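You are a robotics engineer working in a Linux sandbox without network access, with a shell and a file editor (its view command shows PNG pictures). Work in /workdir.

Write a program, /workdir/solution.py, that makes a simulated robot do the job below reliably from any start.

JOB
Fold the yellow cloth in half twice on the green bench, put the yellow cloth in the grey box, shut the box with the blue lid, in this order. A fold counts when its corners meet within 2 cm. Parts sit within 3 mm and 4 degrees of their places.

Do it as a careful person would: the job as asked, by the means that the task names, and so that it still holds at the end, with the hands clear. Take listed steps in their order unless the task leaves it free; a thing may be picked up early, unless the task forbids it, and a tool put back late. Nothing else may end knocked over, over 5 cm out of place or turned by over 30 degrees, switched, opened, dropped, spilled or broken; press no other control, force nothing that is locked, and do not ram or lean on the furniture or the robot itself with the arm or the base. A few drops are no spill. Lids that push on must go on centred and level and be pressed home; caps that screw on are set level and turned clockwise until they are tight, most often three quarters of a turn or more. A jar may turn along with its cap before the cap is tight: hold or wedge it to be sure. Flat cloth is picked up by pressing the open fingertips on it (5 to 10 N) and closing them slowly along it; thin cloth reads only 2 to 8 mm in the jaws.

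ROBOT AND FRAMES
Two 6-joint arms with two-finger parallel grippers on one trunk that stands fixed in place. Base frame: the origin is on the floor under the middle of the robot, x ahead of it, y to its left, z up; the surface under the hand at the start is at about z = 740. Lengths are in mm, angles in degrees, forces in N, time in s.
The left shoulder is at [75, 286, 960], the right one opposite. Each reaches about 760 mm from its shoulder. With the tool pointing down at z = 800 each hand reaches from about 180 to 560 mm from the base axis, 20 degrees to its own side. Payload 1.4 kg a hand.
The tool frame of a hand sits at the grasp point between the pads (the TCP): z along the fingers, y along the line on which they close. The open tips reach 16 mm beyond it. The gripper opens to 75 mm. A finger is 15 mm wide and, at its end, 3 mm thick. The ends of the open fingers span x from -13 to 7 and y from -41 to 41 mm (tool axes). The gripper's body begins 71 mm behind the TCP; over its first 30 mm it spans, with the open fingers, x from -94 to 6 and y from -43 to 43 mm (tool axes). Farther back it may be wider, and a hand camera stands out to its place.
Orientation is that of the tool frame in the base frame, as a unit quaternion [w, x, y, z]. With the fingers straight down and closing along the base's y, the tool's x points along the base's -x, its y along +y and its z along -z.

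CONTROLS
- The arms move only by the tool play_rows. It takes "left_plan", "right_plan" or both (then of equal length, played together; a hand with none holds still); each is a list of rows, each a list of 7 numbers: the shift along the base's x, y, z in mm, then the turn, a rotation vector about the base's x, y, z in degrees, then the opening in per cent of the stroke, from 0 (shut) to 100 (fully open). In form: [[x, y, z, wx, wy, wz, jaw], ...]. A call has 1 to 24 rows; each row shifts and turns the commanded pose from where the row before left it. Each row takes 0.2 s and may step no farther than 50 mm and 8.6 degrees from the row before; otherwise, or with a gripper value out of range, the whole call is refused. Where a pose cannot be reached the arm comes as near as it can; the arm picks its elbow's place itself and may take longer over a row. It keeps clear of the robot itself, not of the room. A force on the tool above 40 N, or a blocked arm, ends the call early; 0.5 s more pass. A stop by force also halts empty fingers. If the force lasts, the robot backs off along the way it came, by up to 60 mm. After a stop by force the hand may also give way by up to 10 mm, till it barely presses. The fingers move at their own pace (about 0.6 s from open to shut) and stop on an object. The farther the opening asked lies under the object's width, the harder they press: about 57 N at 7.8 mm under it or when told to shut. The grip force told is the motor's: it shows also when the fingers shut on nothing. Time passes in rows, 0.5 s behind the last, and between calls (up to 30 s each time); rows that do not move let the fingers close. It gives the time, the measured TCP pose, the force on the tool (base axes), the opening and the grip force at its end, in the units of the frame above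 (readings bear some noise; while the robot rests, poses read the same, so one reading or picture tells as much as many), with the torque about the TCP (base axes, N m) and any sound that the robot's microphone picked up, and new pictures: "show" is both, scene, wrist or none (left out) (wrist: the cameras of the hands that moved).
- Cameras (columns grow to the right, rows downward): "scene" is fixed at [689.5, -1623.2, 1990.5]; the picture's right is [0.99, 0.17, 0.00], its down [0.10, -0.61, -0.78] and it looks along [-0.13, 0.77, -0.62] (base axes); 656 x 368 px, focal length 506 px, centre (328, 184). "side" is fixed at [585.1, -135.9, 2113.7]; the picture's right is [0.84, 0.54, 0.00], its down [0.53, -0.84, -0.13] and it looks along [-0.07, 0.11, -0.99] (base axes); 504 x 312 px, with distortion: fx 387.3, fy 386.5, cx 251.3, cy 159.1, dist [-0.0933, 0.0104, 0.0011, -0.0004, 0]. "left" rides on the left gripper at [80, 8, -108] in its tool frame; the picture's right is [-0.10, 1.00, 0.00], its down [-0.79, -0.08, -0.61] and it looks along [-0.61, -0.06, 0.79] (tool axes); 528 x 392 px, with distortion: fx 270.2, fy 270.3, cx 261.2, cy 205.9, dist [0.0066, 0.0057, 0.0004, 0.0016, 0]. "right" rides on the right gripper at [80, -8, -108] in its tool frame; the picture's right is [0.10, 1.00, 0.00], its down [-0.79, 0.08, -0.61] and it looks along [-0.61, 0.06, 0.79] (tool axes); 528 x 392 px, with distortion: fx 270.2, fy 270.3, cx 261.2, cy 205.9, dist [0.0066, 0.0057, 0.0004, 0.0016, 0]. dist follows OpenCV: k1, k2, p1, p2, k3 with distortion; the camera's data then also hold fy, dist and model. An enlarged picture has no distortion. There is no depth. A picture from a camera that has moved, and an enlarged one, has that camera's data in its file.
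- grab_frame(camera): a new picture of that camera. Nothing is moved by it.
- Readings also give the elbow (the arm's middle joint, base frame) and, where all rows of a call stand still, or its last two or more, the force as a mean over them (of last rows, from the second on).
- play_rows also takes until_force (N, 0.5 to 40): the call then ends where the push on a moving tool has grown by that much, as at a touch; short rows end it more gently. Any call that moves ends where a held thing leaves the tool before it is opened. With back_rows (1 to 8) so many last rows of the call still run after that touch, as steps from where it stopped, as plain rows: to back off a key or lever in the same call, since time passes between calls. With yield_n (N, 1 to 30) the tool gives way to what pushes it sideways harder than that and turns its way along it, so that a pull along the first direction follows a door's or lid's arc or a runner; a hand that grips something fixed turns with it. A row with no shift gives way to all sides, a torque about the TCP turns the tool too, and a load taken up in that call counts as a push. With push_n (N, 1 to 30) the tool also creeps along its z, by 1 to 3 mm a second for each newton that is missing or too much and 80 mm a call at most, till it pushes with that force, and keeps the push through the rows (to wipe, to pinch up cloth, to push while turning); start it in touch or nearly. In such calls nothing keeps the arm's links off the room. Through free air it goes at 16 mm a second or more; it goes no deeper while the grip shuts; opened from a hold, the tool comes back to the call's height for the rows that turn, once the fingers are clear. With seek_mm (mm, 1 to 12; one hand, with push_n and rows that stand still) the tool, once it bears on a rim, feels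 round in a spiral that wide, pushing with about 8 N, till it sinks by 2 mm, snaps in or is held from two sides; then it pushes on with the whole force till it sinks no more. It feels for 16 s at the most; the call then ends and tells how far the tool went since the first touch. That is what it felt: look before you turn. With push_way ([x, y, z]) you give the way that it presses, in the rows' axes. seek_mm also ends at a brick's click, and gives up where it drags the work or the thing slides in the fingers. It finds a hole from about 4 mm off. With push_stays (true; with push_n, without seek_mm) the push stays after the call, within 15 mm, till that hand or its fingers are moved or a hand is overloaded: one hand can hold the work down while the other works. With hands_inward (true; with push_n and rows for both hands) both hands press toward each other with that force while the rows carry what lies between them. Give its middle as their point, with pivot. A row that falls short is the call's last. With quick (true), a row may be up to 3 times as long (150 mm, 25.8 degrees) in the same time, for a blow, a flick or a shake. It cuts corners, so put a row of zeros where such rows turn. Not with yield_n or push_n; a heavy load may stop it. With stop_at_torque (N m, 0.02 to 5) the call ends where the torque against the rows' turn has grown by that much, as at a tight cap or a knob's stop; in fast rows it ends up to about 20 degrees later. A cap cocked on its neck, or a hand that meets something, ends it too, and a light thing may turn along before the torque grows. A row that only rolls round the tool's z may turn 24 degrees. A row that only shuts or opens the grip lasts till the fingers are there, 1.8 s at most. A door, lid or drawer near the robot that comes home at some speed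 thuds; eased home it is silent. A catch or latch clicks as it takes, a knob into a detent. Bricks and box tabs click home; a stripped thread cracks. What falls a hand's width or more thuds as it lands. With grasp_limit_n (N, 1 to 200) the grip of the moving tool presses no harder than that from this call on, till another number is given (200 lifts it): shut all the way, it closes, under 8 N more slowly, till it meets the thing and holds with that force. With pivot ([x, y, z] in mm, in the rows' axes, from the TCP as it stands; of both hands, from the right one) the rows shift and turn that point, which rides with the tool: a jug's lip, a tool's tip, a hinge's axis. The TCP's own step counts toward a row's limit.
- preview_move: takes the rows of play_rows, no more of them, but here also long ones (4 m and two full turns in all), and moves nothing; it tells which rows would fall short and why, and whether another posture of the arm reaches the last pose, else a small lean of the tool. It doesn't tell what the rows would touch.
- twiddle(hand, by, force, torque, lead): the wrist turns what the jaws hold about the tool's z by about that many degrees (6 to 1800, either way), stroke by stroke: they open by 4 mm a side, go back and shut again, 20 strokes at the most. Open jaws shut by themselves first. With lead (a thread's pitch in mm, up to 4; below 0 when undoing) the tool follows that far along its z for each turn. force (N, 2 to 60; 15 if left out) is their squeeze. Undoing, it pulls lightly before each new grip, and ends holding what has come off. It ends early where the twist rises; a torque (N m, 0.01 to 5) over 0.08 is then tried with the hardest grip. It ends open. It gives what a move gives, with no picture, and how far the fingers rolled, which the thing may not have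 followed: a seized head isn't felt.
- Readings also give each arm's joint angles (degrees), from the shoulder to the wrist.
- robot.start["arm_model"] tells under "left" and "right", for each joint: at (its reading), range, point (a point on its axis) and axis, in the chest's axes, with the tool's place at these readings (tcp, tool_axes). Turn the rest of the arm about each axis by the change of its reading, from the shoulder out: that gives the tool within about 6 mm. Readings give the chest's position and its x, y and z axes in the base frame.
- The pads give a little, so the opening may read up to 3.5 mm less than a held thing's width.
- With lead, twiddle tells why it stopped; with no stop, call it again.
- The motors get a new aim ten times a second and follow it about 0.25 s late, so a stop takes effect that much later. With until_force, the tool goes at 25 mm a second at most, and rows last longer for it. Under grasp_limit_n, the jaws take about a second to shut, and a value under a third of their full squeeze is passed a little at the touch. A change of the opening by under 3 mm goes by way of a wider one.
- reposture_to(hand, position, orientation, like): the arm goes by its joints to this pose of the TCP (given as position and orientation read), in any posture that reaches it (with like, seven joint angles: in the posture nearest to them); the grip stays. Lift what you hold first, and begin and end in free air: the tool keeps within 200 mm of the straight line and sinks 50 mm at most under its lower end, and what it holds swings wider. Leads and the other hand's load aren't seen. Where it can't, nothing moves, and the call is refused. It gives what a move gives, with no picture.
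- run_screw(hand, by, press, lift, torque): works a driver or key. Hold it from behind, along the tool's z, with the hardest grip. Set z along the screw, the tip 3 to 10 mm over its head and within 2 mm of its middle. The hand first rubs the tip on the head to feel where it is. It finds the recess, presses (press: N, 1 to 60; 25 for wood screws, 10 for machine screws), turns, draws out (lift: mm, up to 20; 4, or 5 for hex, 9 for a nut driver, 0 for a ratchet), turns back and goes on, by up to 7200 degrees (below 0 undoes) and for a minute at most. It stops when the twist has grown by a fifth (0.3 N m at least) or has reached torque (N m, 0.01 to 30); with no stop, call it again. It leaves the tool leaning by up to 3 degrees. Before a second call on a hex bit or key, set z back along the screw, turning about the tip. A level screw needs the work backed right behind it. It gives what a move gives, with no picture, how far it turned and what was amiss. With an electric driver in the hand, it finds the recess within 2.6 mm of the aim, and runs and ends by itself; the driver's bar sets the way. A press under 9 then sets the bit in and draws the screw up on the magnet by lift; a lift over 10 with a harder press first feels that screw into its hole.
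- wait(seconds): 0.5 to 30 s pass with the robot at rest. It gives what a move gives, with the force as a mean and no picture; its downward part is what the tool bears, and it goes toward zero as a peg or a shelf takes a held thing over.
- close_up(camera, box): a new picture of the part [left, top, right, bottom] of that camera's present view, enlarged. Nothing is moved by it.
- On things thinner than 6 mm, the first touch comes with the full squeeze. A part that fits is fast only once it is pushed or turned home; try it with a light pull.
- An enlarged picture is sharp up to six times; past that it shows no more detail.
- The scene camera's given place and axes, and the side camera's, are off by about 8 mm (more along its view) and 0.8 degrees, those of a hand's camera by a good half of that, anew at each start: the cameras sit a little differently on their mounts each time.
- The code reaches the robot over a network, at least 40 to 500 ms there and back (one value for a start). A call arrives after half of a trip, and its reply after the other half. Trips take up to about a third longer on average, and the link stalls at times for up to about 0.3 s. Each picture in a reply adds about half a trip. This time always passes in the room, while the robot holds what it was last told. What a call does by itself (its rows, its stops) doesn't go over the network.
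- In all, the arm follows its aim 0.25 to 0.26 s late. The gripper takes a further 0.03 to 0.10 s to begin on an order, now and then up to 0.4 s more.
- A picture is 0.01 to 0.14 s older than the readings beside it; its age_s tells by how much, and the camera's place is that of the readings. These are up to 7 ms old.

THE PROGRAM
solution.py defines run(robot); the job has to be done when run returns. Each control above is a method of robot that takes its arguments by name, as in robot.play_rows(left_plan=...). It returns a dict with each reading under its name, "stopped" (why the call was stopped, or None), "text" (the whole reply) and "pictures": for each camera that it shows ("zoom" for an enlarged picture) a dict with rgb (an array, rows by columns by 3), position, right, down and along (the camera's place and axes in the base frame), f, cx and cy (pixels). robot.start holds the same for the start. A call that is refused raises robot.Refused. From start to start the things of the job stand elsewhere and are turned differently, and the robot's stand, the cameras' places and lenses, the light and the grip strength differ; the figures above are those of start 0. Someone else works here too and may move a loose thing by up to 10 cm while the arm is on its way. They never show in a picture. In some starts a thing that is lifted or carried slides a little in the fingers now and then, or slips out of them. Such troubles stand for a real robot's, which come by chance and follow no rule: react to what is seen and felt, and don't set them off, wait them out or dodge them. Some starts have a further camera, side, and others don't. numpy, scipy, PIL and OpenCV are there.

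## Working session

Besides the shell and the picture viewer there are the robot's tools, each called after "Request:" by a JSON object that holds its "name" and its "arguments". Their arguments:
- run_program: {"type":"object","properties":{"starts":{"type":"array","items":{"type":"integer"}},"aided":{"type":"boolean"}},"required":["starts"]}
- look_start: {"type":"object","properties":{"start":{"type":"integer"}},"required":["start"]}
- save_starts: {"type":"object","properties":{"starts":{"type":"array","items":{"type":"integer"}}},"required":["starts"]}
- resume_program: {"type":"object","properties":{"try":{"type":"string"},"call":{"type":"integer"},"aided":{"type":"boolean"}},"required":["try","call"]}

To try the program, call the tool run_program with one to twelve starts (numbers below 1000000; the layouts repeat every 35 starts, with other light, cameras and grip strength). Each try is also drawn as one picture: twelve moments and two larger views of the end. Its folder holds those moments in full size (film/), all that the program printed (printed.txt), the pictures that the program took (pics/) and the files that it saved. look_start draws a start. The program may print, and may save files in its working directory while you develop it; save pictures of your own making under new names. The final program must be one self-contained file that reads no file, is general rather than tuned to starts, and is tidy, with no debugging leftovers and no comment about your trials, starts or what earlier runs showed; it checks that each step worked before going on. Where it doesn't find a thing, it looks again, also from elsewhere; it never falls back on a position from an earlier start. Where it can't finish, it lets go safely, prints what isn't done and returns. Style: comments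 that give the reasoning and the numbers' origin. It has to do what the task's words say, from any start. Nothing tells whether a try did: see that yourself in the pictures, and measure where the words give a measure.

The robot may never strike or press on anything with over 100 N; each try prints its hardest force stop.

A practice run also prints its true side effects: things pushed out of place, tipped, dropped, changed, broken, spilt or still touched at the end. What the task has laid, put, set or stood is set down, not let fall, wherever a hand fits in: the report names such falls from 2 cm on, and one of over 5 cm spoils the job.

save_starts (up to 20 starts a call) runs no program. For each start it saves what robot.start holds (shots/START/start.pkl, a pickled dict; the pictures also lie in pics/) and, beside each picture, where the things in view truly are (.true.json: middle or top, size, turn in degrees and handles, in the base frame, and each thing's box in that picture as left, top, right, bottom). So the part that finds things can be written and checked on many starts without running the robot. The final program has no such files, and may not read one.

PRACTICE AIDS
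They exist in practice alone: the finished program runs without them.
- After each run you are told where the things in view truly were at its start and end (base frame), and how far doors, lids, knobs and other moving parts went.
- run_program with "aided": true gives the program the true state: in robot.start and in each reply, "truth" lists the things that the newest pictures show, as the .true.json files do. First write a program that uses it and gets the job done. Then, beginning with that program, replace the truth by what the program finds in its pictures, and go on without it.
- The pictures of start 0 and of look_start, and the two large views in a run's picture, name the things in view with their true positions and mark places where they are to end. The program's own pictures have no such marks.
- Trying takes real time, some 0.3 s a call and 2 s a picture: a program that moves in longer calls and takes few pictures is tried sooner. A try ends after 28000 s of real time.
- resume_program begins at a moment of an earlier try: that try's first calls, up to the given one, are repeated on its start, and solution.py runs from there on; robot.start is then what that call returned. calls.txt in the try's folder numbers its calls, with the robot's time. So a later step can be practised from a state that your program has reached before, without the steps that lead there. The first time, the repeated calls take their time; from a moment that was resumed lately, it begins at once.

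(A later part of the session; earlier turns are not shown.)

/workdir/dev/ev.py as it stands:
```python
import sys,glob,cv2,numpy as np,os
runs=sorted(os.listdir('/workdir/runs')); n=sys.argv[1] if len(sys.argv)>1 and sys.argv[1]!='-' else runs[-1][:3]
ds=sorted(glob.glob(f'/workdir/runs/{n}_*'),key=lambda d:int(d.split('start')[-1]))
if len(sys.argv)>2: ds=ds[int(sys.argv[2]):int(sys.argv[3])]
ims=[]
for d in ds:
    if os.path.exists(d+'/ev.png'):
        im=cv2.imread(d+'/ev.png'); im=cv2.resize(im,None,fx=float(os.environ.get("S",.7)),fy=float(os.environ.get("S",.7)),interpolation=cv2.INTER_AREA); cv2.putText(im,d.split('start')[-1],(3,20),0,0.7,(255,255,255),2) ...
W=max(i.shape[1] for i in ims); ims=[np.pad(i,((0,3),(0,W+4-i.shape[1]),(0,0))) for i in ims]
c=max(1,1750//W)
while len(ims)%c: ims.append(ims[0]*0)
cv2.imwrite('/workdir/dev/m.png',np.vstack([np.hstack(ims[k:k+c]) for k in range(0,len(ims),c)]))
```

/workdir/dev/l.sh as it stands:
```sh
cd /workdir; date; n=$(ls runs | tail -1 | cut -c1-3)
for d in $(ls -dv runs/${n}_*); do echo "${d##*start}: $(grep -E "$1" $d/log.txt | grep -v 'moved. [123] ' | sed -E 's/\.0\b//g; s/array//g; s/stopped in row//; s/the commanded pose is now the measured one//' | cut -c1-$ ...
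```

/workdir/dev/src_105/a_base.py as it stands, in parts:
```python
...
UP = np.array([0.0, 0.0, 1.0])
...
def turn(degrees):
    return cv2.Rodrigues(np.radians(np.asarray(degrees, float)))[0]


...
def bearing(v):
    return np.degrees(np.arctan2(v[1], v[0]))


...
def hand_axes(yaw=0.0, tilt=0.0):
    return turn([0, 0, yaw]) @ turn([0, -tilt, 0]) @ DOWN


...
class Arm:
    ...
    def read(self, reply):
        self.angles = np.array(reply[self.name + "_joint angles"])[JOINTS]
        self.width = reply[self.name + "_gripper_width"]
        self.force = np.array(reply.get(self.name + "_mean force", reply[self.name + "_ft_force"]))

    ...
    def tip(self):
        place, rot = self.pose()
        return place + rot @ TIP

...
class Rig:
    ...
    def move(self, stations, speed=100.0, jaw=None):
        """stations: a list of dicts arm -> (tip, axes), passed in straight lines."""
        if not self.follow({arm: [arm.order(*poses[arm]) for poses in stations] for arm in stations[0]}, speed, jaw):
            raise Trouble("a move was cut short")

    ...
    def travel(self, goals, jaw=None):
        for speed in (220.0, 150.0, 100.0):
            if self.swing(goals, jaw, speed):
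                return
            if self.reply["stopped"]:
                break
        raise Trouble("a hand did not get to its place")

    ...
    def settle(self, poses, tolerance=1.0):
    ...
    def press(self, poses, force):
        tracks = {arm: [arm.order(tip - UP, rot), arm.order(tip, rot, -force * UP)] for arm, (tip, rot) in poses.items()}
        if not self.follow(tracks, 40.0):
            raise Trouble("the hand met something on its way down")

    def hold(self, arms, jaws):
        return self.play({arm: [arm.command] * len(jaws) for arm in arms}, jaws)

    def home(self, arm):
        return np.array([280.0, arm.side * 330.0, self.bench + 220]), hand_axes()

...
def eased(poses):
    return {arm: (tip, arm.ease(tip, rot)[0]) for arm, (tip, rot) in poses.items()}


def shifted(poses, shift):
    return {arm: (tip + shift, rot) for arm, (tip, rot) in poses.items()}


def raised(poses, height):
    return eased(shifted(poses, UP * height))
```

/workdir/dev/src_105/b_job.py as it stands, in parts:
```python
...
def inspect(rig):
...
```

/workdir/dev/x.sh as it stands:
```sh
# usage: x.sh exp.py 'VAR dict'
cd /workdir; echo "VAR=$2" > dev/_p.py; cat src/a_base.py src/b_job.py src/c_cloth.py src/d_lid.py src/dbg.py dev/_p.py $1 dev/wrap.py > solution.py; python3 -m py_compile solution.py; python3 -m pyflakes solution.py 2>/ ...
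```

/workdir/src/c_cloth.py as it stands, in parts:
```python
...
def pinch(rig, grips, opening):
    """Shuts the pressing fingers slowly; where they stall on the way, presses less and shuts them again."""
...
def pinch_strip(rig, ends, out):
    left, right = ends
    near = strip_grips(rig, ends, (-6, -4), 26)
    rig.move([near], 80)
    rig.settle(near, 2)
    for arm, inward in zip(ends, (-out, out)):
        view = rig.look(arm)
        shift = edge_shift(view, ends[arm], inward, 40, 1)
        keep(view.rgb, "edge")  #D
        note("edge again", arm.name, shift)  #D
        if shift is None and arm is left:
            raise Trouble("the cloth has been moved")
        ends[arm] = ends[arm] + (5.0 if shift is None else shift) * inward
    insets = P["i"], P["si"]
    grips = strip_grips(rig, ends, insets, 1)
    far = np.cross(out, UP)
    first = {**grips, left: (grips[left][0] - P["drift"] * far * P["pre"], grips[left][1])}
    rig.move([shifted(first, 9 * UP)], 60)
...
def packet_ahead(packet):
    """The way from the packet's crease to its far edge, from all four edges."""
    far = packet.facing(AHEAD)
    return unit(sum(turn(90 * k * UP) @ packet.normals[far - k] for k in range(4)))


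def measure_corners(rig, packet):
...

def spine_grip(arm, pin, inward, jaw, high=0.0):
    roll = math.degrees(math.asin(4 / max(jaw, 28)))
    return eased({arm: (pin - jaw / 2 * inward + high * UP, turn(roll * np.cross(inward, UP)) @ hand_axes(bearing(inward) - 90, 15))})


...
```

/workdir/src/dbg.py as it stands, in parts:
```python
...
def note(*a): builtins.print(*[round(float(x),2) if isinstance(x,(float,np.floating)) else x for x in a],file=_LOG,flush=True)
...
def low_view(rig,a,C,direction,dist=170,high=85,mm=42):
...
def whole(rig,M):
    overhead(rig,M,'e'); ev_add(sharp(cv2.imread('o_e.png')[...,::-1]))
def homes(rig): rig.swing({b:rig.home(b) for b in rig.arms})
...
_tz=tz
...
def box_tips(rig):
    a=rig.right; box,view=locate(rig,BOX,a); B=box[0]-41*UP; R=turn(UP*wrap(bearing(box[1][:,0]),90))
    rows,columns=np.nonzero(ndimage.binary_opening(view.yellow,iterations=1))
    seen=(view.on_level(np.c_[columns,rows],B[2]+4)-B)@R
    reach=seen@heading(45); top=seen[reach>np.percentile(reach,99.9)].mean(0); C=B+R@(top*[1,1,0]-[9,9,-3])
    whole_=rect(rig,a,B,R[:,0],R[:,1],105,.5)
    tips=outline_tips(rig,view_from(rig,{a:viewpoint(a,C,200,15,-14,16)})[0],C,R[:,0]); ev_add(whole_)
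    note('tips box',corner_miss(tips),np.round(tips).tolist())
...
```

```bash
cd /workdir && W=80 bash dev/l.sh 'VAR|TROUBLE|^extent|^tips|^edge again|STOPPED' | sed 's/edge again/e/g' | cut -c1-560; S=.62 X=2400 python3 dev/ev.py - 0 12
```

```text
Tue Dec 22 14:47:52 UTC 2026
20: VAR {}|extent [128, 128, 126, 128] [2.8, 2.7]|e left 0.74|e right 4.94|extentr [128, 123]|STOPPED 131.3 [' 9 (left hand): the held thing left the tool; '] [6.2]|extents [140, 108] 2.6 3.1|STOPPED 138.1 ["right hand short: row 1 (row 1: the arm can't take that pose fro|TROUBLE fold the fingers did not get both layers|
21: VAR {'i': 4}|extent [129, 128, 127, 129] [2.1, 2]|e left 2.87|e right 3.96|extentr [125, 124]|extents [134, 129] 3.3 3.1|tips -22.1 [[23, -14], [10, 4]]|
22: VAR {'i': 4}|extent [129, 130, 130, 128] [2.1, 2.1]|e left 2.34|e right 4.22|extentr [127, 125]|extents [132, 127] 2.6 3.4|tips 40.02 [[18, -35], [14, -10], [7, 4]]|
23: VAR {'yaws': (0, 10), 'si': 11}|extent [129, 129, 128, 129] [2.2, 2.2]|e left 0.54|e right 6.56|extentr [124, 125]|extents [130, 121] 3.3 5.7|tips -35.38 [[13, -2], [6, 8], [-21, 9]]|
24: VAR {'yaws': (0, 10), 'si': 11}|extent [127, 127, 128, 129] [1.8, 2]|e left 3.01|e right 1.27|extentr [122, 128]|extents [129, 109] 9 3.4|tips 18 [[15, -11], [8, 5]]|
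25: VAR {'yaws': (6, 10), 'si': 11, 'i': 8}|extent [130, 128, 127, 129] [2.1, 2.1]|e left 1.31|e right None|extentr [121, 125]|STOPPED 115.4 [' 9 (left hand): the held thing left the tool; '] [5.9]|extents [134, 119] 3 3.5|tips -6.57 [[11, 1], [6, 6]]|
27: VAR {}|extent [None, None, 124, 128] [2, 1.6]|e left 2.89|e right 6.61|extentr [125, 125]|extents [133, 123] 7.9 3.2|tips -42.28 [[14, -1], [-2, 14], [-21, 23]]|
29: VAR {'yaws': (6, 10), 'si': 11, 'i': 8}|extent [129, 129, 128, 128] [2.1, 4.5]|e left 1.15|e right 5.66|extentr [124, 128]|STOPPED 123.4 [' 9 (left hand): the held thing left the tool; '] [6.7]|extents [131, 122] 3.5 5.4|tips 17.95 [[15, -11], [9, 6]]|
30: VAR {'yaws': (0, 10), 'si': 11, 'offs': (-2.5, -2.5)}|extent [126, 128, 126, 128] [1.9, 2.1]|e left 0.91|e right 5.55|STOPPED 110.6 [' 12 (right hand): the held thing left the tool; '] [5.1]|extentr [124, 126]|extents [145, 130] 1.7 3.4|TROUBLE fold the fingers did not get both layers|
32: VAR {'yaws': (0, 10), 'si': 11, 'offs': (-2.5, -2.5)}|STOPPED 61.1 [' 6 (right hand): the held thing left the tool; '] [5.1, 5.1]|extent [130, 127, 130, 122] [2, 2.3]|e left 0.37|e right 5.91|extentr [122, 126]|STOPPED 125.2 [' 9 (left hand): the held thing left the tool; '] [6.5]|extents [135, 122] 3.4 3.4|tips -37.1 [[16, -8], [11, 6], [-16, 10]]|
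33: VAR {'al': (-3, -7)}|extent [129, 129, 127, 128] [2.2, 2.1]|e left 2.43|e right 5.98|extentr [111, 137]|extents [130, 120] 6.9 3.5|tips -8.94 [[10, 0], [2, 5]]|
34: VAR {'al': (-3, -7)}|extent [132, 128, 128, 129] [1.9, 1.8]|e left 0.4|e right 4.23|extentr [113, 138]|STOPPED 110.8 [' 9 (left hand): the held thing left the tool; '] [5.1]|extents [129, 124] 3.3 3.5|tips -34.04 [[9, 8], [-21, 24]]|
```

View /workdir/dev/m.png

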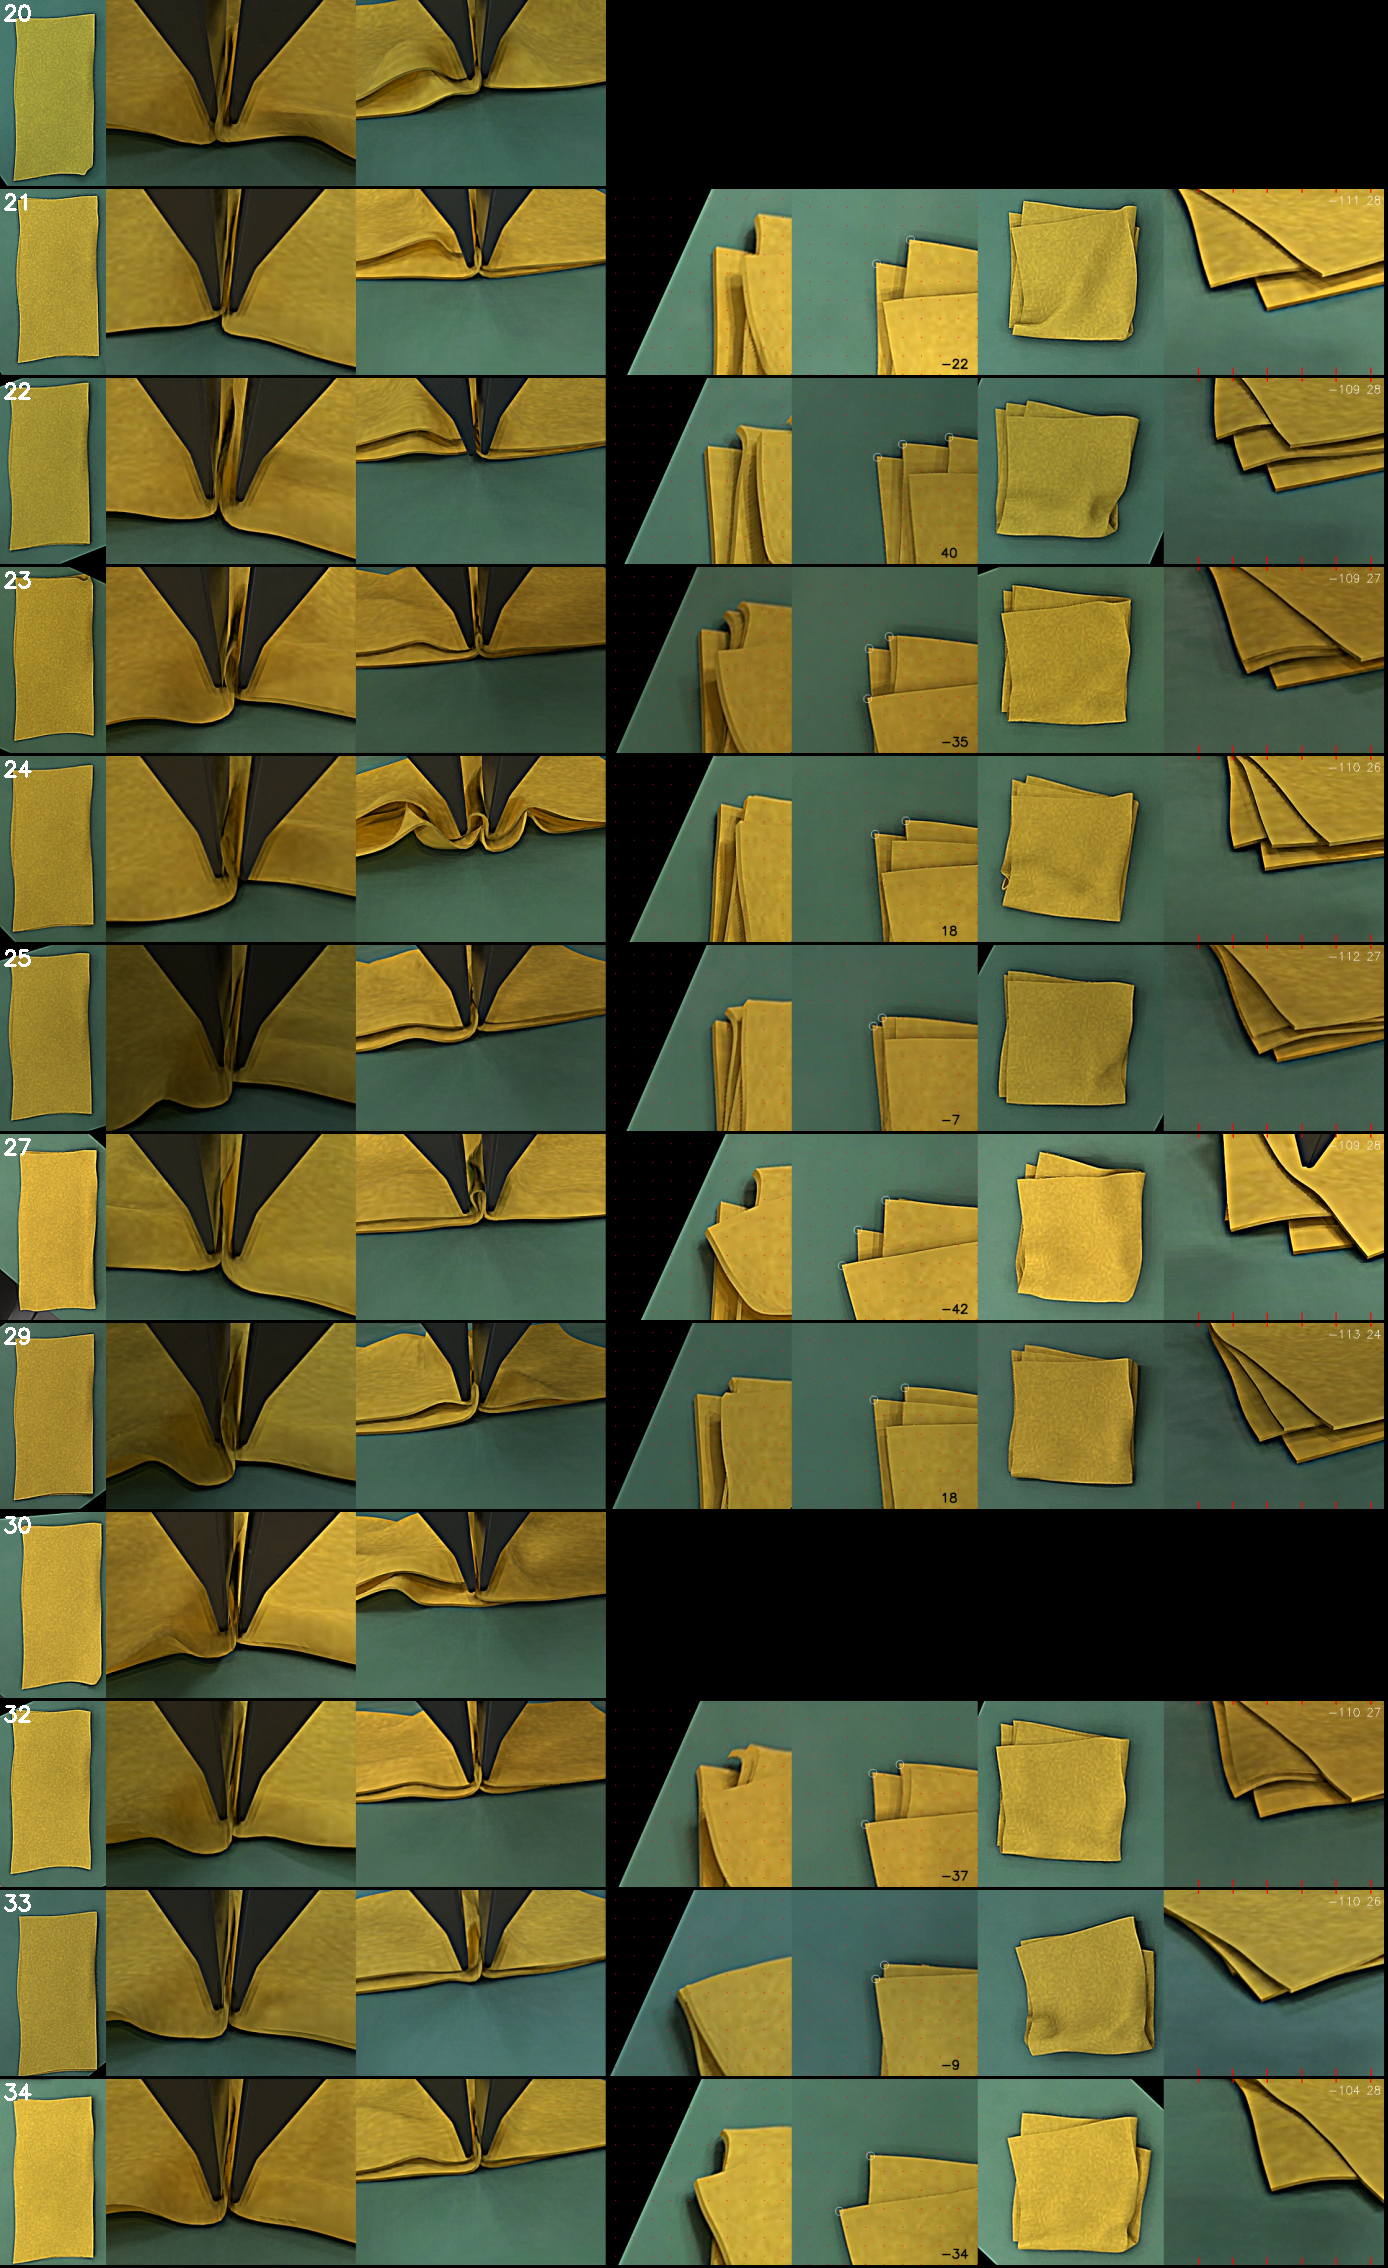

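```bash
cd /workdir && cat dev/e43.py; grep -l "def even_up" runs/*/solution.py | cut -c6-8 | uniq; for d in $(grep -l "def even_up" runs/*/solution.py | xargs -n1 dirname); do echo "$d $(grep -E '^VAR|^tips|^nudge|^even' $d/log.txt | sed -E 's/\.0\b//g' | cut -c1-90 | tr '\n' '|')" | cut -c6-330; done
```

```text
def let_go(rig): raise Done
def tz(*a,**k): pass
D.update(pt=(30,12),ct=24,depth=22,gt=5,gx=-46,gy=-56,over=22,inset=75,sf=3,sopen=60,nudge=0,w0=46,shove=26,tforce=4,side=3,troll=4,tway=12,ta=10)
def packet_pic(rig,s,all=True):
    C=max(s.corners,key=lambda p:p@[1,1,0])-[10,10,0]; homes(rig)
    if all: whole(rig,s.middle)
    ev_add(dotted(over_tile(rig,C,AHEAD,heading(90),30,.2)))
def corner_outline(rig,corner,way,back):
    arm=rig.right
    above = {arm: (corner - back + 35 * UP, hand_axes(way, 8))}
    rig.travel({**raised(above, 35), rig.left: rig.home(rig.left)}, STROKE)
    rig.move([eased(above)], 70)
    rig.settle(eased(above), 2)
    view=rig.look(arm)
    seen = view.on_level(view.cloth_border(1), corner[2] + 3)
    return seen[np.linalg.norm(seen-corner, axis=1) < 80]-3*UP
def even_up(rig, packet):
    arm = rig.right
    k = int(np.argmax((packet.corners - packet.middle) @ heading(45)))
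    way = bearing(packet.normals[k] + packet.normals[k - 1]) - 45 + P['tway']
    left=heading(way+90)
    seen=corner_outline(rig,packet.corners[k],way,25*heading(way)+15*left)
    reach=seen@heading(way+55); top=seen[reach>np.percentile(reach,99)].mean(0)
    w0=P['w0']; pin=top-P['ta']*heading(way)-(w0-3)*left+1.5*UP
    rot=arm.ease(pin+w0/2*left,turn(-P['troll']*heading(way))@hand_axes(way,8))[0]
    at=lambda jaw:{arm:(pin+jaw/2*left,rot)}
    rig.move([shifted(at(w0),20*UP),shifted(at(w0),9*UP)],60,w0); rig.settle(shifted(at(w0),9*UP))
    rig.press(at(w0),P['tforce'])
    jaws=list(np.linspace(w0,w0-3-P['shove'],8)[1:]); jaws+=jaws[-1:]*2
    rig.play({arm:[arm.order(*at(j)[arm],-P['tforce']*UP-P['side']*left) for j in jaws]},jaws)
    arm.trim=np.zeros(6); here={arm:(arm.tip(),rot)}
    rig.move([shifted(here,6*UP),raised(here,40)],40)
D.update(edge='S',pw=50,pforce=5,comb=100,ptilt=15,wall=55,plow=4)
def edge_pose(arm,pin,inward,yaw,jaw,high=0):
    roll=math.degrees(math.asin(P['plow']/max(jaw,28)))
    return {arm:(pin-jaw/2*inward+high*UP,turn(roll*np.cross(inward,UP))@hand_axes(yaw,P['ptilt']))}
D.update(share=.5,top=165,rdrag=30,pout=6,sym=0)
def take(rig, packet):
    arm = rig.right; w=P['pw']
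    k=packet.facing(heading(-90)); inward=unit(packet.normals[k-2]-packet.normals[k])
    yaw=bearing(inward)-90; point=packet.on_edge(k,P['share'])
    pin=point+(w-P['pout'])*inward+2*UP
    at=lambda jaw,high=0: eased(edge_pose(arm,pin-P['sym']*(w-jaw)/2*inward,inward,yaw,jaw,high))
    rig.travel({**at(w,70), rig.left: rig.home(rig.left)}, w)
    rig.move([at(w,30)],60); rig.settle(at(w,30),2)
    shift=edge_shift(rig.look(arm),point,inward,25,2); note('edge again',shift)
    pin=pin+(shift or 0)*inward
    rig.move([at(w,12)],60); rig.settle(at(w,12))
    rig.press(at(w),P['pforce'])
    jaws=list(np.linspace(w,0,2+w//5)[1:])+[0,0]
    rig.play({arm:[arm.order(*at(max(j,8))[arm],-P['pforce']*UP+2*inward) for j in jaws]},jaws)
    note('gather',arm.width,arm.tip()-pin); arm.trim=np.zeros(6)
    grip=at(8)[arm][0]; rig.move([at(8)],60)
    return grip,yaw,inward
def lay(rig,grip,yaw,inward,end,final,stations):
    arm=rig.right; way=heading(final-90); T=P['ptilt']
    pose=lambda place,y:{arm:(place,hand_axes(y,T))}
    path=[pose(end-back*way+high*UP,final) for back,high in stations]
    rise=[grip+up*UP+along*inward for up,along in ((15,0),(70,10),(stations[0][1]+4,30))]
    over=path[0][arm][0]
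    carry(rig,[pose(p,yaw) for p in rise],70)
    carry(rig,[pose(rise[-1]+t*(over-rise[-1]),yaw+t*(final-yaw)) for t in (.25,.5,.75,1)],80)
    carry(rig,path[1:],50)
    jaws=[10,15,20,26,32,36,36]; last=path[-1][arm][0]
    track=[eased(pose(last+(j-8)/2*way-4*UP,final)) for j in jaws]
    rig.play({arm:[arm.order(*p[arm]) for p in track]},jaws)
    rig.move([raised(track[-1],40),raised(track[-1],80)],60)
def relay_packet(rig,packet):
    grip,yaw,inward=take(rig,packet); d=P['rdrag']; end=grip*[1,1,0]+rig.bench*UP+[0,-20,0]
    lay(rig,grip,yaw,inward,end,0,((105+d,P['top']),(100+d,100),(50+d,55),(20+d/2,30),(0,14)))
def pack(rig, packet):
    box = rig.places["box"]; grip,yaw,inward=take(rig,packet)
    final=wrap(bearing(box[1][:,0]),90); way=heading(final-90); c=P['comb']
    end=box[0]*[1,1,0]+(rig.bench+4)*UP+(97-P['wall']-(P['pw']-50)*.7)*way+(P['share']-.5)*150*heading(final)
    lay(rig,grip,yaw,inward,end,final,((190,c+20),(152,c),(95,c-22),(45,45),(15,24),(0,14)))
def zoom(rig,cam,C,mm):
    p=rig.start0['pictures'][cam]; c=View(p).pixels(C)[0]; r=mm*p['f']/np.linalg.norm(C-p['position'])
    ev_add(rig.robot.close_up(camera=cam,box=[int(c[0]-r*.8),int(c[1]-r*.8),int(c[0]+r*.8),int(c[1]+r*.8)])['pictures']['zoom']['rgb'])
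def slide(rig,arm,pose,shift,force,opening):
    poses=eased({arm:pose})
    rig.travel(raised(poses,80),opening); rig.move([shifted(poses,40*UP),shifted(poses,14*UP)],60); rig.settle(shifted(poses,14*UP),1.5)
    rig.press(poses,force); start=arm.tip(); way=unit(shift); length=np.linalg.norm(shift); sent=0
    tip,rot=poses[arm]
    for _ in range(3):
        rest=length-(arm.tip()-start)@way
        if rest<2: break
        rig.follow({arm:[arm.order(tip+(sent+t*rest)*way,rot,-force*UP) for t in (.5,1)]},25); sent+=rest
        note('slide',length,(arm.tip()-start),arm.force)
    arm.trim=np.zeros(6); here={arm:(arm.tip(),rot)}
    rig.move([shifted(here,8*UP),shifted(here,50*UP),raised(here,90)],50)
def in_box(rig):
    box,view=locate(rig,BOX,rig.right); B=box[0]-41*UP; R=turn(UP*(wrap(bearing(box[1][:,0]),90)-(0 if P['edge']=='S' else 90)))
    ev_add(rect(rig,rig.right,B,R[:,0],R[:,1],105,.5))
    rows,columns=np.nonzero(ndimage.binary_opening(view.yellow,iterations=1))
    seen=(view.on_level(np.c_[columns,rows],B[2]+4)-B)@R
    reach=seen@heading(55); top=seen[reach>np.percentile(reach,99.9)].mean(0)
    note('in box',top,np.percentile(seen,[.2,99.8],axis=0)[:,:2].T.ravel())
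    return B,R,top
def corner_view(rig,B,R,C):
    a=rig.right
    rig.travel({a:viewpoint(a,C,200,15,-14,16)},75); rig.hold([a],[75]); ev_add(rect(rig,a,C,R[:,0],R[:,1],37.5,.25,3))
def stage(rig,n,s):
    if n==2:
        packet_pic(rig,s,False)
        relay_packet(rig,s); s=inspect(rig); packet_pic(rig,s)
        C=max(s.corners,key=lambda p:p@[1,1,0]); low_view(rig,rig.left,C,-110,150,75,32); homes(rig)
        locate(rig,BOX,rig.right); pack(rig,s); a=rig.right
        B,R,top=in_box(rig); corner_view(rig,B,R,B+R@(top*[1,1,0]-[12,12,0]))
        homes(rig); raise Done
089
100
101
102
089_start1 VAR {'w0': 46}|
089_start10 VAR {'w0': 46, 'shove': 28, 'tforce': 6, 'side': 5}|
089_start12 VAR {'w0': 46, 'shove': 28, 'tforce': 6, 'side': 5}|
089_start13 VAR {'w0': 64, 'shove': 28, 'troll': 3}|
089_start14 VAR {'w0': 64, 'shove': 28, 'troll': 3}|
089_start2 VAR {'w0': 46}|
089_start22 VAR {'w0': 64, 'shove': 28, 'troll': 3}|
089_start23 VAR {'w0': 64, 'shove': 28, 'troll': 3}|
089_start3 VAR {'w0': 46}|
089_start4 VAR {'w0': 46}|
089_start8 VAR {'w0': 46, 'shove': 28, 'tforce': 6, 'side': 5}|
089_start9 VAR {'w0': 46, 'shove': 28, 'tforce': 6, 'side': 5}|
100_start1 VAR {}|
100_start10 VAR {'over': 32}|
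100_start12 VAR {'over': 32, 'nudge': 1}|
100_start13 VAR {'over': 32, 'inset': 80, 'sf': 2}|
100_start14 VAR {'over': 32, 'inset': 80, 'sf': 5, 'nudge': 1, 'w0': 38}|
100_start2 VAR {'nudge': 1}|
100_start22 VAR {'inset': 100, 'over': 28}|
100_start23 VAR {'inset': 100, 'over': 28, 'nudge': 1, 'w0': 38}|
100_start3 VAR {'nudge': 1, 'w0': 56}|
100_start4 VAR {'inset': 80}|
100_start8 VAR {'inset': 80, 'nudge': 1}|
100_start9 VAR {'inset': 80, 'nudge': 1, 'w0': 56}|
101_start1 VAR {}|
101_start10 VAR {'comb': 0, 'tway': 25, 'w0': 40}|
101_start12 VAR {'comb': 0, 'pw': 64, 'shove': 34}|
101_start13 VAR {'edge': 'C', 'comb': 0, 'tway': 0}|
101_start14 VAR {'edge': 'C', 'comb': 0, 'pw': 64, 'tway': 0, 'w0': 40}|
101_start2 VAR {'pw': 64, 'w0': 40}|
101_start22 VAR {'edge': 'C', 'ta': 18}|
101_start23 VAR {'edge': 'C', 'pw': 64, 'ta': 18, 'w0': 40}|
101_start3 VAR {'w0': 40, 'shove': 30}|
101_start4 VAR {'pw': 64, 'ta': 5}|
101_start8 VAR {'comb': 0, 'ta': 5, 'w0': 40}|
101_start9 VAR {'comb': 0, 'pw': 64, 'tway': 25}|
102_start1 VAR {}|
102_start10 VAR {'pw': 64, 'rdrag': 70}|
102_start12 VAR {'pw': 64, 'sym': 1}|
102_start13 VAR {'pw': 64, 'share': 0.35}|
102_start14 VAR {'pw': 40}|
102_start2 VAR {'pw': 64}|
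102_start22 VAR {'pw': 64, 'rdrag': 0}|
102_start23 VAR {'pw': 75, 'share': 0.62}|
102_start3 VAR {'pw': 64}|
102_start4 VAR {'pw': 64, 'share': 0.68}|
102_start8 VAR {'share': 0.68}|
102_start9 VAR {'pw': 75}|
```

```bash
cd /workdir && python3 - <<'E'
s=open('src/c_cloth.py').read()
s=s.replace('''def spine_grip(''','''def draw_top(rig, packet):
    arm, ahead, opening = rig.left, packet_ahead(packet), P["to"]
    aside = np.cross(UP, ahead)
    corner = max(packet.corners, key=lambda corner: corner @ (ahead + aside))
    grip = eased({arm: (corner - P["ta"] * ahead - P["tb"] * aside + 3 * UP, hand_axes(bearing(ahead), 12))})
    way = turn(P["tw"] * UP) @ ahead
    rig.travel({**raised(grip, 70), rig.right: rig.home(rig.right)}, opening)
    rig.move([shifted(grip, 14 * UP)], 70)
    rig.settle(shifted(grip, 14 * UP), 2)
    rig.press(grip, P["tf"])
    trim = arm.trim
    pinch(rig, grip, opening)
    arm.trim = trim
    note("top", arm.width)  #D
    rig.move([shifted(grip, 12 * UP + pull * way) for pull in (0, P["td"] + 4)], 30)
    tz(rig, arm, arm.tip() - 10 * UP, 60)  #D
    end = shifted(grip, P["td"] * way)
    rig.press(end, P["tf"])
    rig.hold([arm], list(np.linspace(0, opening + 4, 7)[1:]) + [opening + 4])
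    rig.move([shifted(end, 10 * UP), raised(end, 70)], 60)


def spine_grip(''')
open('src/c_cloth.py','w').write(s)
open('src/dbg.py','a').write("D.update(al=(-2,0),ol=66,i=10,si=11,yaws=(6,10),to=30,ta=48,tb=30,tw=-10,tf=3,td=30)\n")
E
cat > dev/e.py <<'E'
def let_go(rig): raise Done
def tz(rig,arm,C,mm):
    if arm.width<30 and arm is rig.left: _tz(rig,arm,C,mm)
def stage(rig,n,s):
    if n==2:
        m=measure_corners(rig,s); draw_top(rig,s); s=inspect(rig); m=measure_corners(rig,s); homes(rig); whole(rig,s.middle)
        C=max(s.corners,key=lambda p:p@[1,1,0]); low_view(rig,rig.left,C,-110,150,75,32); raise Done
    if n==4: box_tips(rig); raise Done
E
bash dev/x.sh dev/e.py "{0:{},1:dict(to=38),2:dict(ol=75),3:dict(ol=75,to=38),4:dict(ol=56,i=8),5:dict(ol=56,i=8,to=24),9:dict(yaws=(12,10),i=12),10:dict(yaws=(12,10),i=12,to=24),11:dict(yaws=(12,8),i=12,ol=75),12:dict(yaws=(12,8),i=12,ol=56),13:dict(al=(-5,0)),14:dict(al=(-5,0),ol=56,i=9)}"
```

```text
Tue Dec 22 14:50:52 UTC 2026
```

Request:
{"name": "run_program", "arguments": {"starts": [0,1,2,3,4,5,9,10,11,12,13,14], "aided": true}}

```text
start 0: the program ran to its end; ended at 204 s after 118 calls; force stops 0; side effects: none; picture: runs/111_start0/film.png
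truly, at the start (base frame, mm): yellow cloth middle [379.0, -26.0, 741.0]; green bench top [549.0, 0.0, 740.0], turned -90.0 degrees; box top [400.0, -320.0, 744.0], turned -90.0 degrees; blue lid middle [392.0, 344.0, 758.0], turned -119.0 degrees; grey box middle [400.0, -320.0, 762.0], turned -90.0 degrees
truly, at the end (base frame, mm): yellow cloth middle [437.0, 12.0, 745.0]; green bench top [549.0, 0.0, 740.0], turned -90.0 degrees; box top [400.0, -320.0, 744.0], turned -90.0 degrees; blue lid middle [392.0, 344.0, 758.0], turned -119.0 degrees; grey box middle [400.0, -320.0, 762.0], turned -90.0 degrees

start 1: the program ran to its end; ended at 199 s after 122 calls; force stops 0; side effects: none; picture: runs/111_start1/film.png
truly, at the start (base frame, mm): yellow cloth middle [479.0, -72.0, 741.0]; green bench top [599.0, -50.0, 740.0], turned -90.0 degrees; box top [450.0, -370.0, 744.0], turned -90.0 degrees; blue lid middle [436.0, 246.0, 758.0], turned 1.0 degrees; grey box middle [450.0, -370.0, 762.0], turned -90.0 degrees
truly, at the end (base frame, mm): yellow cloth middle [447.0, -10.0, 745.0]; green bench top [599.0, -50.0, 740.0], turned -90.0 degrees; box top [450.0, -370.0, 744.0], turned -90.0 degrees; blue lid middle [436.0, 246.0, 758.0], turned 1.0 degrees; grey box middle [450.0, -370.0, 762.0], turned -90.0 degrees

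start 2: the program ran to its end; ended at 182 s after 118 calls; force stops 0; side effects: none; picture: runs/111_start2/film.png
truly, at the start (base frame, mm): yellow cloth middle [447.0, -26.0, 741.0]; green bench top [549.0, -50.0, 740.0], turned -90.0 degrees; box top [400.0, -370.0, 744.0], turned -90.0 degrees; blue lid middle [412.0, 326.0, 758.0], turned -103.0 degrees; grey box middle [400.0, -370.0, 762.0], turned -90.0 degrees
truly, at the end (base frame, mm): yellow cloth middle [434.0, -29.0, 744.0]; green bench top [549.0, -50.0, 740.0], turned -90.0 degrees; box top [400.0, -370.0, 744.0], turned -90.0 degrees; blue lid middle [412.0, 326.0, 758.0], turned -103.0 degrees; grey box middle [400.0, -370.0, 762.0], turned -90.0 degrees

start 3: the program ran to its end; ended at 213 s after 121 calls; force stops 0; side effects: none; picture: runs/111_start3/film.png
truly, at the start (base frame, mm): yellow cloth middle [392.0, 21.0, 741.0]; green bench top [549.0, 0.0, 740.0], turned -90.0 degrees; box top [400.0, -320.0, 744.0], turned -90.0 degrees; blue lid middle [432.0, 356.0, 758.0], turned 54.0 degrees; grey box middle [400.0, -320.0, 762.0], turned -90.0 degrees
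truly, at the end (base frame, mm): yellow cloth middle [476.0, 11.0, 746.0]; green bench top [549.0, 0.0, 740.0], turned -90.0 degrees; box top [400.0, -320.0, 744.0], turned -90.0 degrees; blue lid middle [432.0, 356.0, 758.0], turned 54.0 degrees; grey box middle [400.0, -320.0, 762.0], turned -90.0 degrees

start 4: the program ran to its end; ended at 177 s after 123 calls; force stops 0; side effects: none; picture: runs/111_start4/film.png
truly, at the start (base frame, mm): yellow cloth middle [375.0, 2.0, 741.0]; green bench top [549.0, 0.0, 740.0], turned -90.0 degrees; box top [400.0, -320.0, 744.0], turned -90.0 degrees; blue lid middle [519.0, 420.0, 758.0], turned 106.0 degrees; grey box middle [400.0, -320.0, 762.0], turned -90.0 degrees
truly, at the end (base frame, mm): yellow cloth middle [442.0, 3.0, 745.0]; green bench top [549.0, 0.0, 740.0], turned -90.0 degrees; box top [400.0, -320.0, 744.0], turned -90.0 degrees; blue lid middle [519.0, 420.0, 758.0], turned 106.0 degrees; grey box middle [400.0, -320.0, 762.0], turned -90.0 degrees

start 5: the program ran to its end; ended at 261 s after 118 calls; force stops 0; side effects: none; picture: runs/111_start5/film.png
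truly, at the start (base frame, mm): yellow cloth middle [485.0, -31.0, 741.0]; green bench top [649.0, 0.0, 740.0], turned -90.0 degrees; box top [500.0, -320.0, 744.0], turned -90.0 degrees; blue lid middle [489.0, 315.0, 758.0], turned -133.0 degrees; grey box middle [500.0, -320.0, 762.0], turned -90.0 degrees
truly, at the end (base frame, mm): yellow cloth middle [456.0, -12.0, 745.0]; green bench top [649.0, 0.0, 740.0], turned -90.0 degrees; box top [500.0, -320.0, 744.0], turned -90.0 degrees; blue lid middle [489.0, 315.0, 758.0], turned -133.0 degrees; grey box middle [500.0, -320.0, 762.0], turned -90.0 degrees

start 9: the program ran to its end; ended at 198 s after 118 calls; force stops 0; side effects: none; picture: runs/111_start9/film.png
truly, at the start (base frame, mm): yellow cloth middle [396.0, -46.0, 741.0]; green bench top [549.0, 0.0, 740.0], turned -90.0 degrees; box top [400.0, -320.0, 744.0], turned -90.0 degrees; blue lid middle [459.0, 301.0, 758.0], turned -161.0 degrees; grey box middle [400.0, -320.0, 762.0], turned -90.0 degrees
truly, at the end (base frame, mm): yellow cloth middle [449.0, 5.0, 744.0]; green bench top [549.0, 0.0, 740.0], turned -90.0 degrees; box top [400.0, -320.0, 744.0], turned -90.0 degrees; blue lid middle [517.0, 313.0, 758.0], turned -161.0 degrees; grey box middle [400.0, -320.0, 762.0], turned -90.0 degrees

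start 10: the program ran to its end; ended at 197 s after 101 calls; force stops 0; side effects: gc cloth is still touched; picture: runs/111_start10/film.png
truly, at the start (base frame, mm): yellow cloth middle [380.0, -56.0, 741.0]; green bench top [549.0, -50.0, 740.0], turned -90.0 degrees; box top [400.0, -370.0, 744.0], turned -90.0 degrees; blue lid middle [454.0, 301.0, 758.0], turned 178.0 degrees; grey box middle [400.0, -370.0, 762.0], turned -90.0 degrees
truly, at the end (base frame, mm): yellow cloth middle [438.0, -52.0, 745.0]; green bench top [549.0, -50.0, 740.0], turned -90.0 degrees; box top [400.0, -370.0, 744.0], turned -90.0 degrees; blue lid middle [454.0, 301.0, 758.0], turned 178.0 degrees; grey box middle [400.0, -370.0, 762.0], turned -90.0 degrees
fold: the left hand cannot reach [502. -17. 755.]

start 11: the program ran to its end; ended at 178 s after 98 calls; force stops 0; side effects: gc cloth is still touched; picture: runs/111_start11/film.png
truly, at the start (base frame, mm): yellow cloth middle [448.0, -67.0, 741.0]; green bench top [549.0, -100.0, 740.0], turned -90.0 degrees; box top [400.0, -420.0, 744.0], turned -90.0 degrees; blue lid middle [377.0, 327.0, 758.0], turned 161.0 degrees; grey box middle [400.0, -420.0, 762.0], turned -90.0 degrees
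truly, at the end (base frame, mm): yellow cloth middle [448.0, -38.0, 746.0]; green bench top [549.0, -100.0, 740.0], turned -90.0 degrees; box top [400.0, -420.0, 744.0], turned -90.0 degrees; blue lid middle [377.0, 327.0, 758.0], turned 161.0 degrees; grey box middle [400.0, -420.0, 762.0], turned -90.0 degrees
fold: the left hand cannot reach [511. -12. 755.]

start 12: the program ran to its end; ended at 196 s after 122 calls; force stops 0; side effects: none; picture: runs/111_start12/film.png
truly, at the start (base frame, mm): yellow cloth middle [458.0, -19.0, 741.0]; green bench top [599.0, 0.0, 740.0], turned -90.0 degrees; box top [450.0, -320.0, 744.0], turned -90.0 degrees; blue lid middle [472.0, 371.0, 758.0], turned 111.0 degrees; grey box middle [450.0, -320.0, 762.0], turned -90.0 degrees
truly, at the end (base frame, mm): yellow cloth middle [434.0, -3.0, 746.0]; green bench top [599.0, 0.0, 740.0], turned -90.0 degrees; box top [450.0, -320.0, 744.0], turned -90.0 degrees; blue lid middle [472.0, 371.0, 758.0], turned 111.0 degrees; grey box middle [450.0, -320.0, 762.0], turned -90.0 degrees

start 13: the program ran to its end; ended at 206 s after 121 calls; force stops 0; side effects: none; picture: runs/111_start13/film.png
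truly, at the start (base frame, mm): yellow cloth middle [426.0, -17.0, 741.0]; green bench top [599.0, 0.0, 740.0], turned -90.0 degrees; box top [450.0, -320.0, 744.0], turned -90.0 degrees; blue lid middle [504.0, 355.0, 758.0], turned 124.0 degrees; grey box middle [450.0, -320.0, 762.0], turned -90.0 degrees
truly, at the end (base frame, mm): yellow cloth middle [471.0, -12.0, 746.0]; green bench top [599.0, 0.0, 740.0], turned -90.0 degrees; box top [450.0, -320.0, 744.0], turned -90.0 degrees; blue lid middle [504.0, 355.0, 758.0], turned 124.0 degrees; grey box middle [450.0, -320.0, 762.0], turned -90.0 degrees

start 14: the program ran to its end; ended at 181 s after 116 calls; force stops 0; side effects: none; picture: runs/111_start14/film.png
truly, at the start (base frame, mm): yellow cloth middle [416.0, -40.0, 741.0]; green bench top [549.0, -50.0, 740.0], turned -90.0 degrees; box top [400.0, -370.0, 744.0], turned -90.0 degrees; blue lid middle [440.0, 389.0, 758.0], turned -97.0 degrees; grey box middle [400.0, -370.0, 762.0], turned -90.0 degrees
truly, at the end (base frame, mm): yellow cloth middle [469.0, -36.0, 746.0]; green bench top [549.0, -50.0, 740.0], turned -90.0 degrees; box top [400.0, -370.0, 744.0], turned -90.0 degrees; blue lid middle [440.0, 389.0, 758.0], turned -97.0 degrees; grey box middle [400.0, -370.0, 762.0], turned -90.0 degrees
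```

```bash
cd /workdir && W=80 bash dev/l.sh 'VAR|TROUBLE|^extent[rs]|^tips|^top' | sed 's/edge again/e/g' | cut -c1-560; S=.62 X=2400 python3 dev/ev.py - 0 12
```

```text
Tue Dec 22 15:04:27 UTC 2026
0: VAR {}|extentr [122, 129]|extents [130, 119] 6.3 3.8|tips -16.39 [[12, -0], [12, -0], [3, 13]]|top 2.9|tips -19.2 [[10, 6], [-5, 17]]|
1: VAR {'to': 38}|extentr [123, 126]|extents [134, 118] 2.9 2.8|tips 21.13 [[13, -8], [10, -2], [3, 10]]|top 2|tips -21.88 [[10, -3], [5, 3], [-4, 15]]|
2: VAR {'ol': 75}|extentr [122, 126]|extents [119, 117] 4.4 3.3|tips -31.8 [[17, -4], [-6, 18]]|top 0|tips -31.49 [[12, 4], [-5, 6], [-11, 25]]|
3: VAR {'ol': 75, 'to': 38}|extentr [120, 126]|extents [129, 121] 4.5 5.2|tips -27.89 [[24, -13], [7, -10], [7, 9]]|top 6.6|tips 25.66 [[20, -16], [15, -9], [8, 7]]|
4: VAR {'ol': 56, 'i': 8}|extentr [120, 124]|extents [130, 119] 3.5 4|tips 14.52 [[16, -10], [11, 3]]|top 2.8|tips -11.44 [[8, 4], [0, 12]]|
5: VAR {'ol': 56, 'i': 8, 'to': 24}|extentr [128, 125]|extents [134, 113] 3.6 3.5|tips 24.86 [[16, -15], [14, -11], [8, 8]]|top 0.2|tips 25.21 [[16, -14], [14, -11], [7, 9]]|
9: VAR {'yaws': (12, 10), 'i': 12}|extentr [122, 127]|extents [131, 123] 3.9 3.7|tips 21.26 [[16, -15], [9, 6]]|top 0.4|tips -33.37 [[16, -16], [13, -14], [10, 4], [-7, 8]]|
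10: VAR {'yaws': (12, 10), 'i': 12, 'to': 24}|extentr [124, 128]|extents [133, 119] 3.1 3.5|tips 15.51 [[11, -7], [9, -0], [5, 7]]|top 0.1|TROUBLE fold the left hand cannot reach [502. -17. 755.]|
11: VAR {'yaws': (12, 8), 'i': 12, 'ol': 75}|extentr [123, 127]|extents [132, 127] 3.2 3.4|tips -61.5 [[21, -11], [6, 7], [-21, 34]]|top 1.9|TROUBLE fold the left hand cannot reach [511. -12. 755.]|
12: VAR {'yaws': (12, 8), 'i': 12, 'ol': 56}|extentr [124, 120]|extents [134, 115] 3.3 3.4|tips -31.7 [[14, -7], [8, 6], [-12, 10]]|top 3|tips -12.75 [[6, 6], [-5, 12]]|
13: VAR {'al': (-5, 0)}|extentr [126, 128]|extents [129, 126] 3.3 3.5|tips -39.95 [[29, -17], [13, -11], [2, 13]]|top 3.1|tips -64.62 [[21, -12], [6, 5], [-30, 28]]|
14: VAR {'al': (-5, 0), 'ol': 56, 'i': 9}|extentr [124, 126]|extents [135, 124] 4.3 3.3|tips 21.24 [[17, -16], [8, 3]]|top 2.3|tips 23.89 [[11, -14], [8, -11], [4, -2], [-1, 7]]|
```

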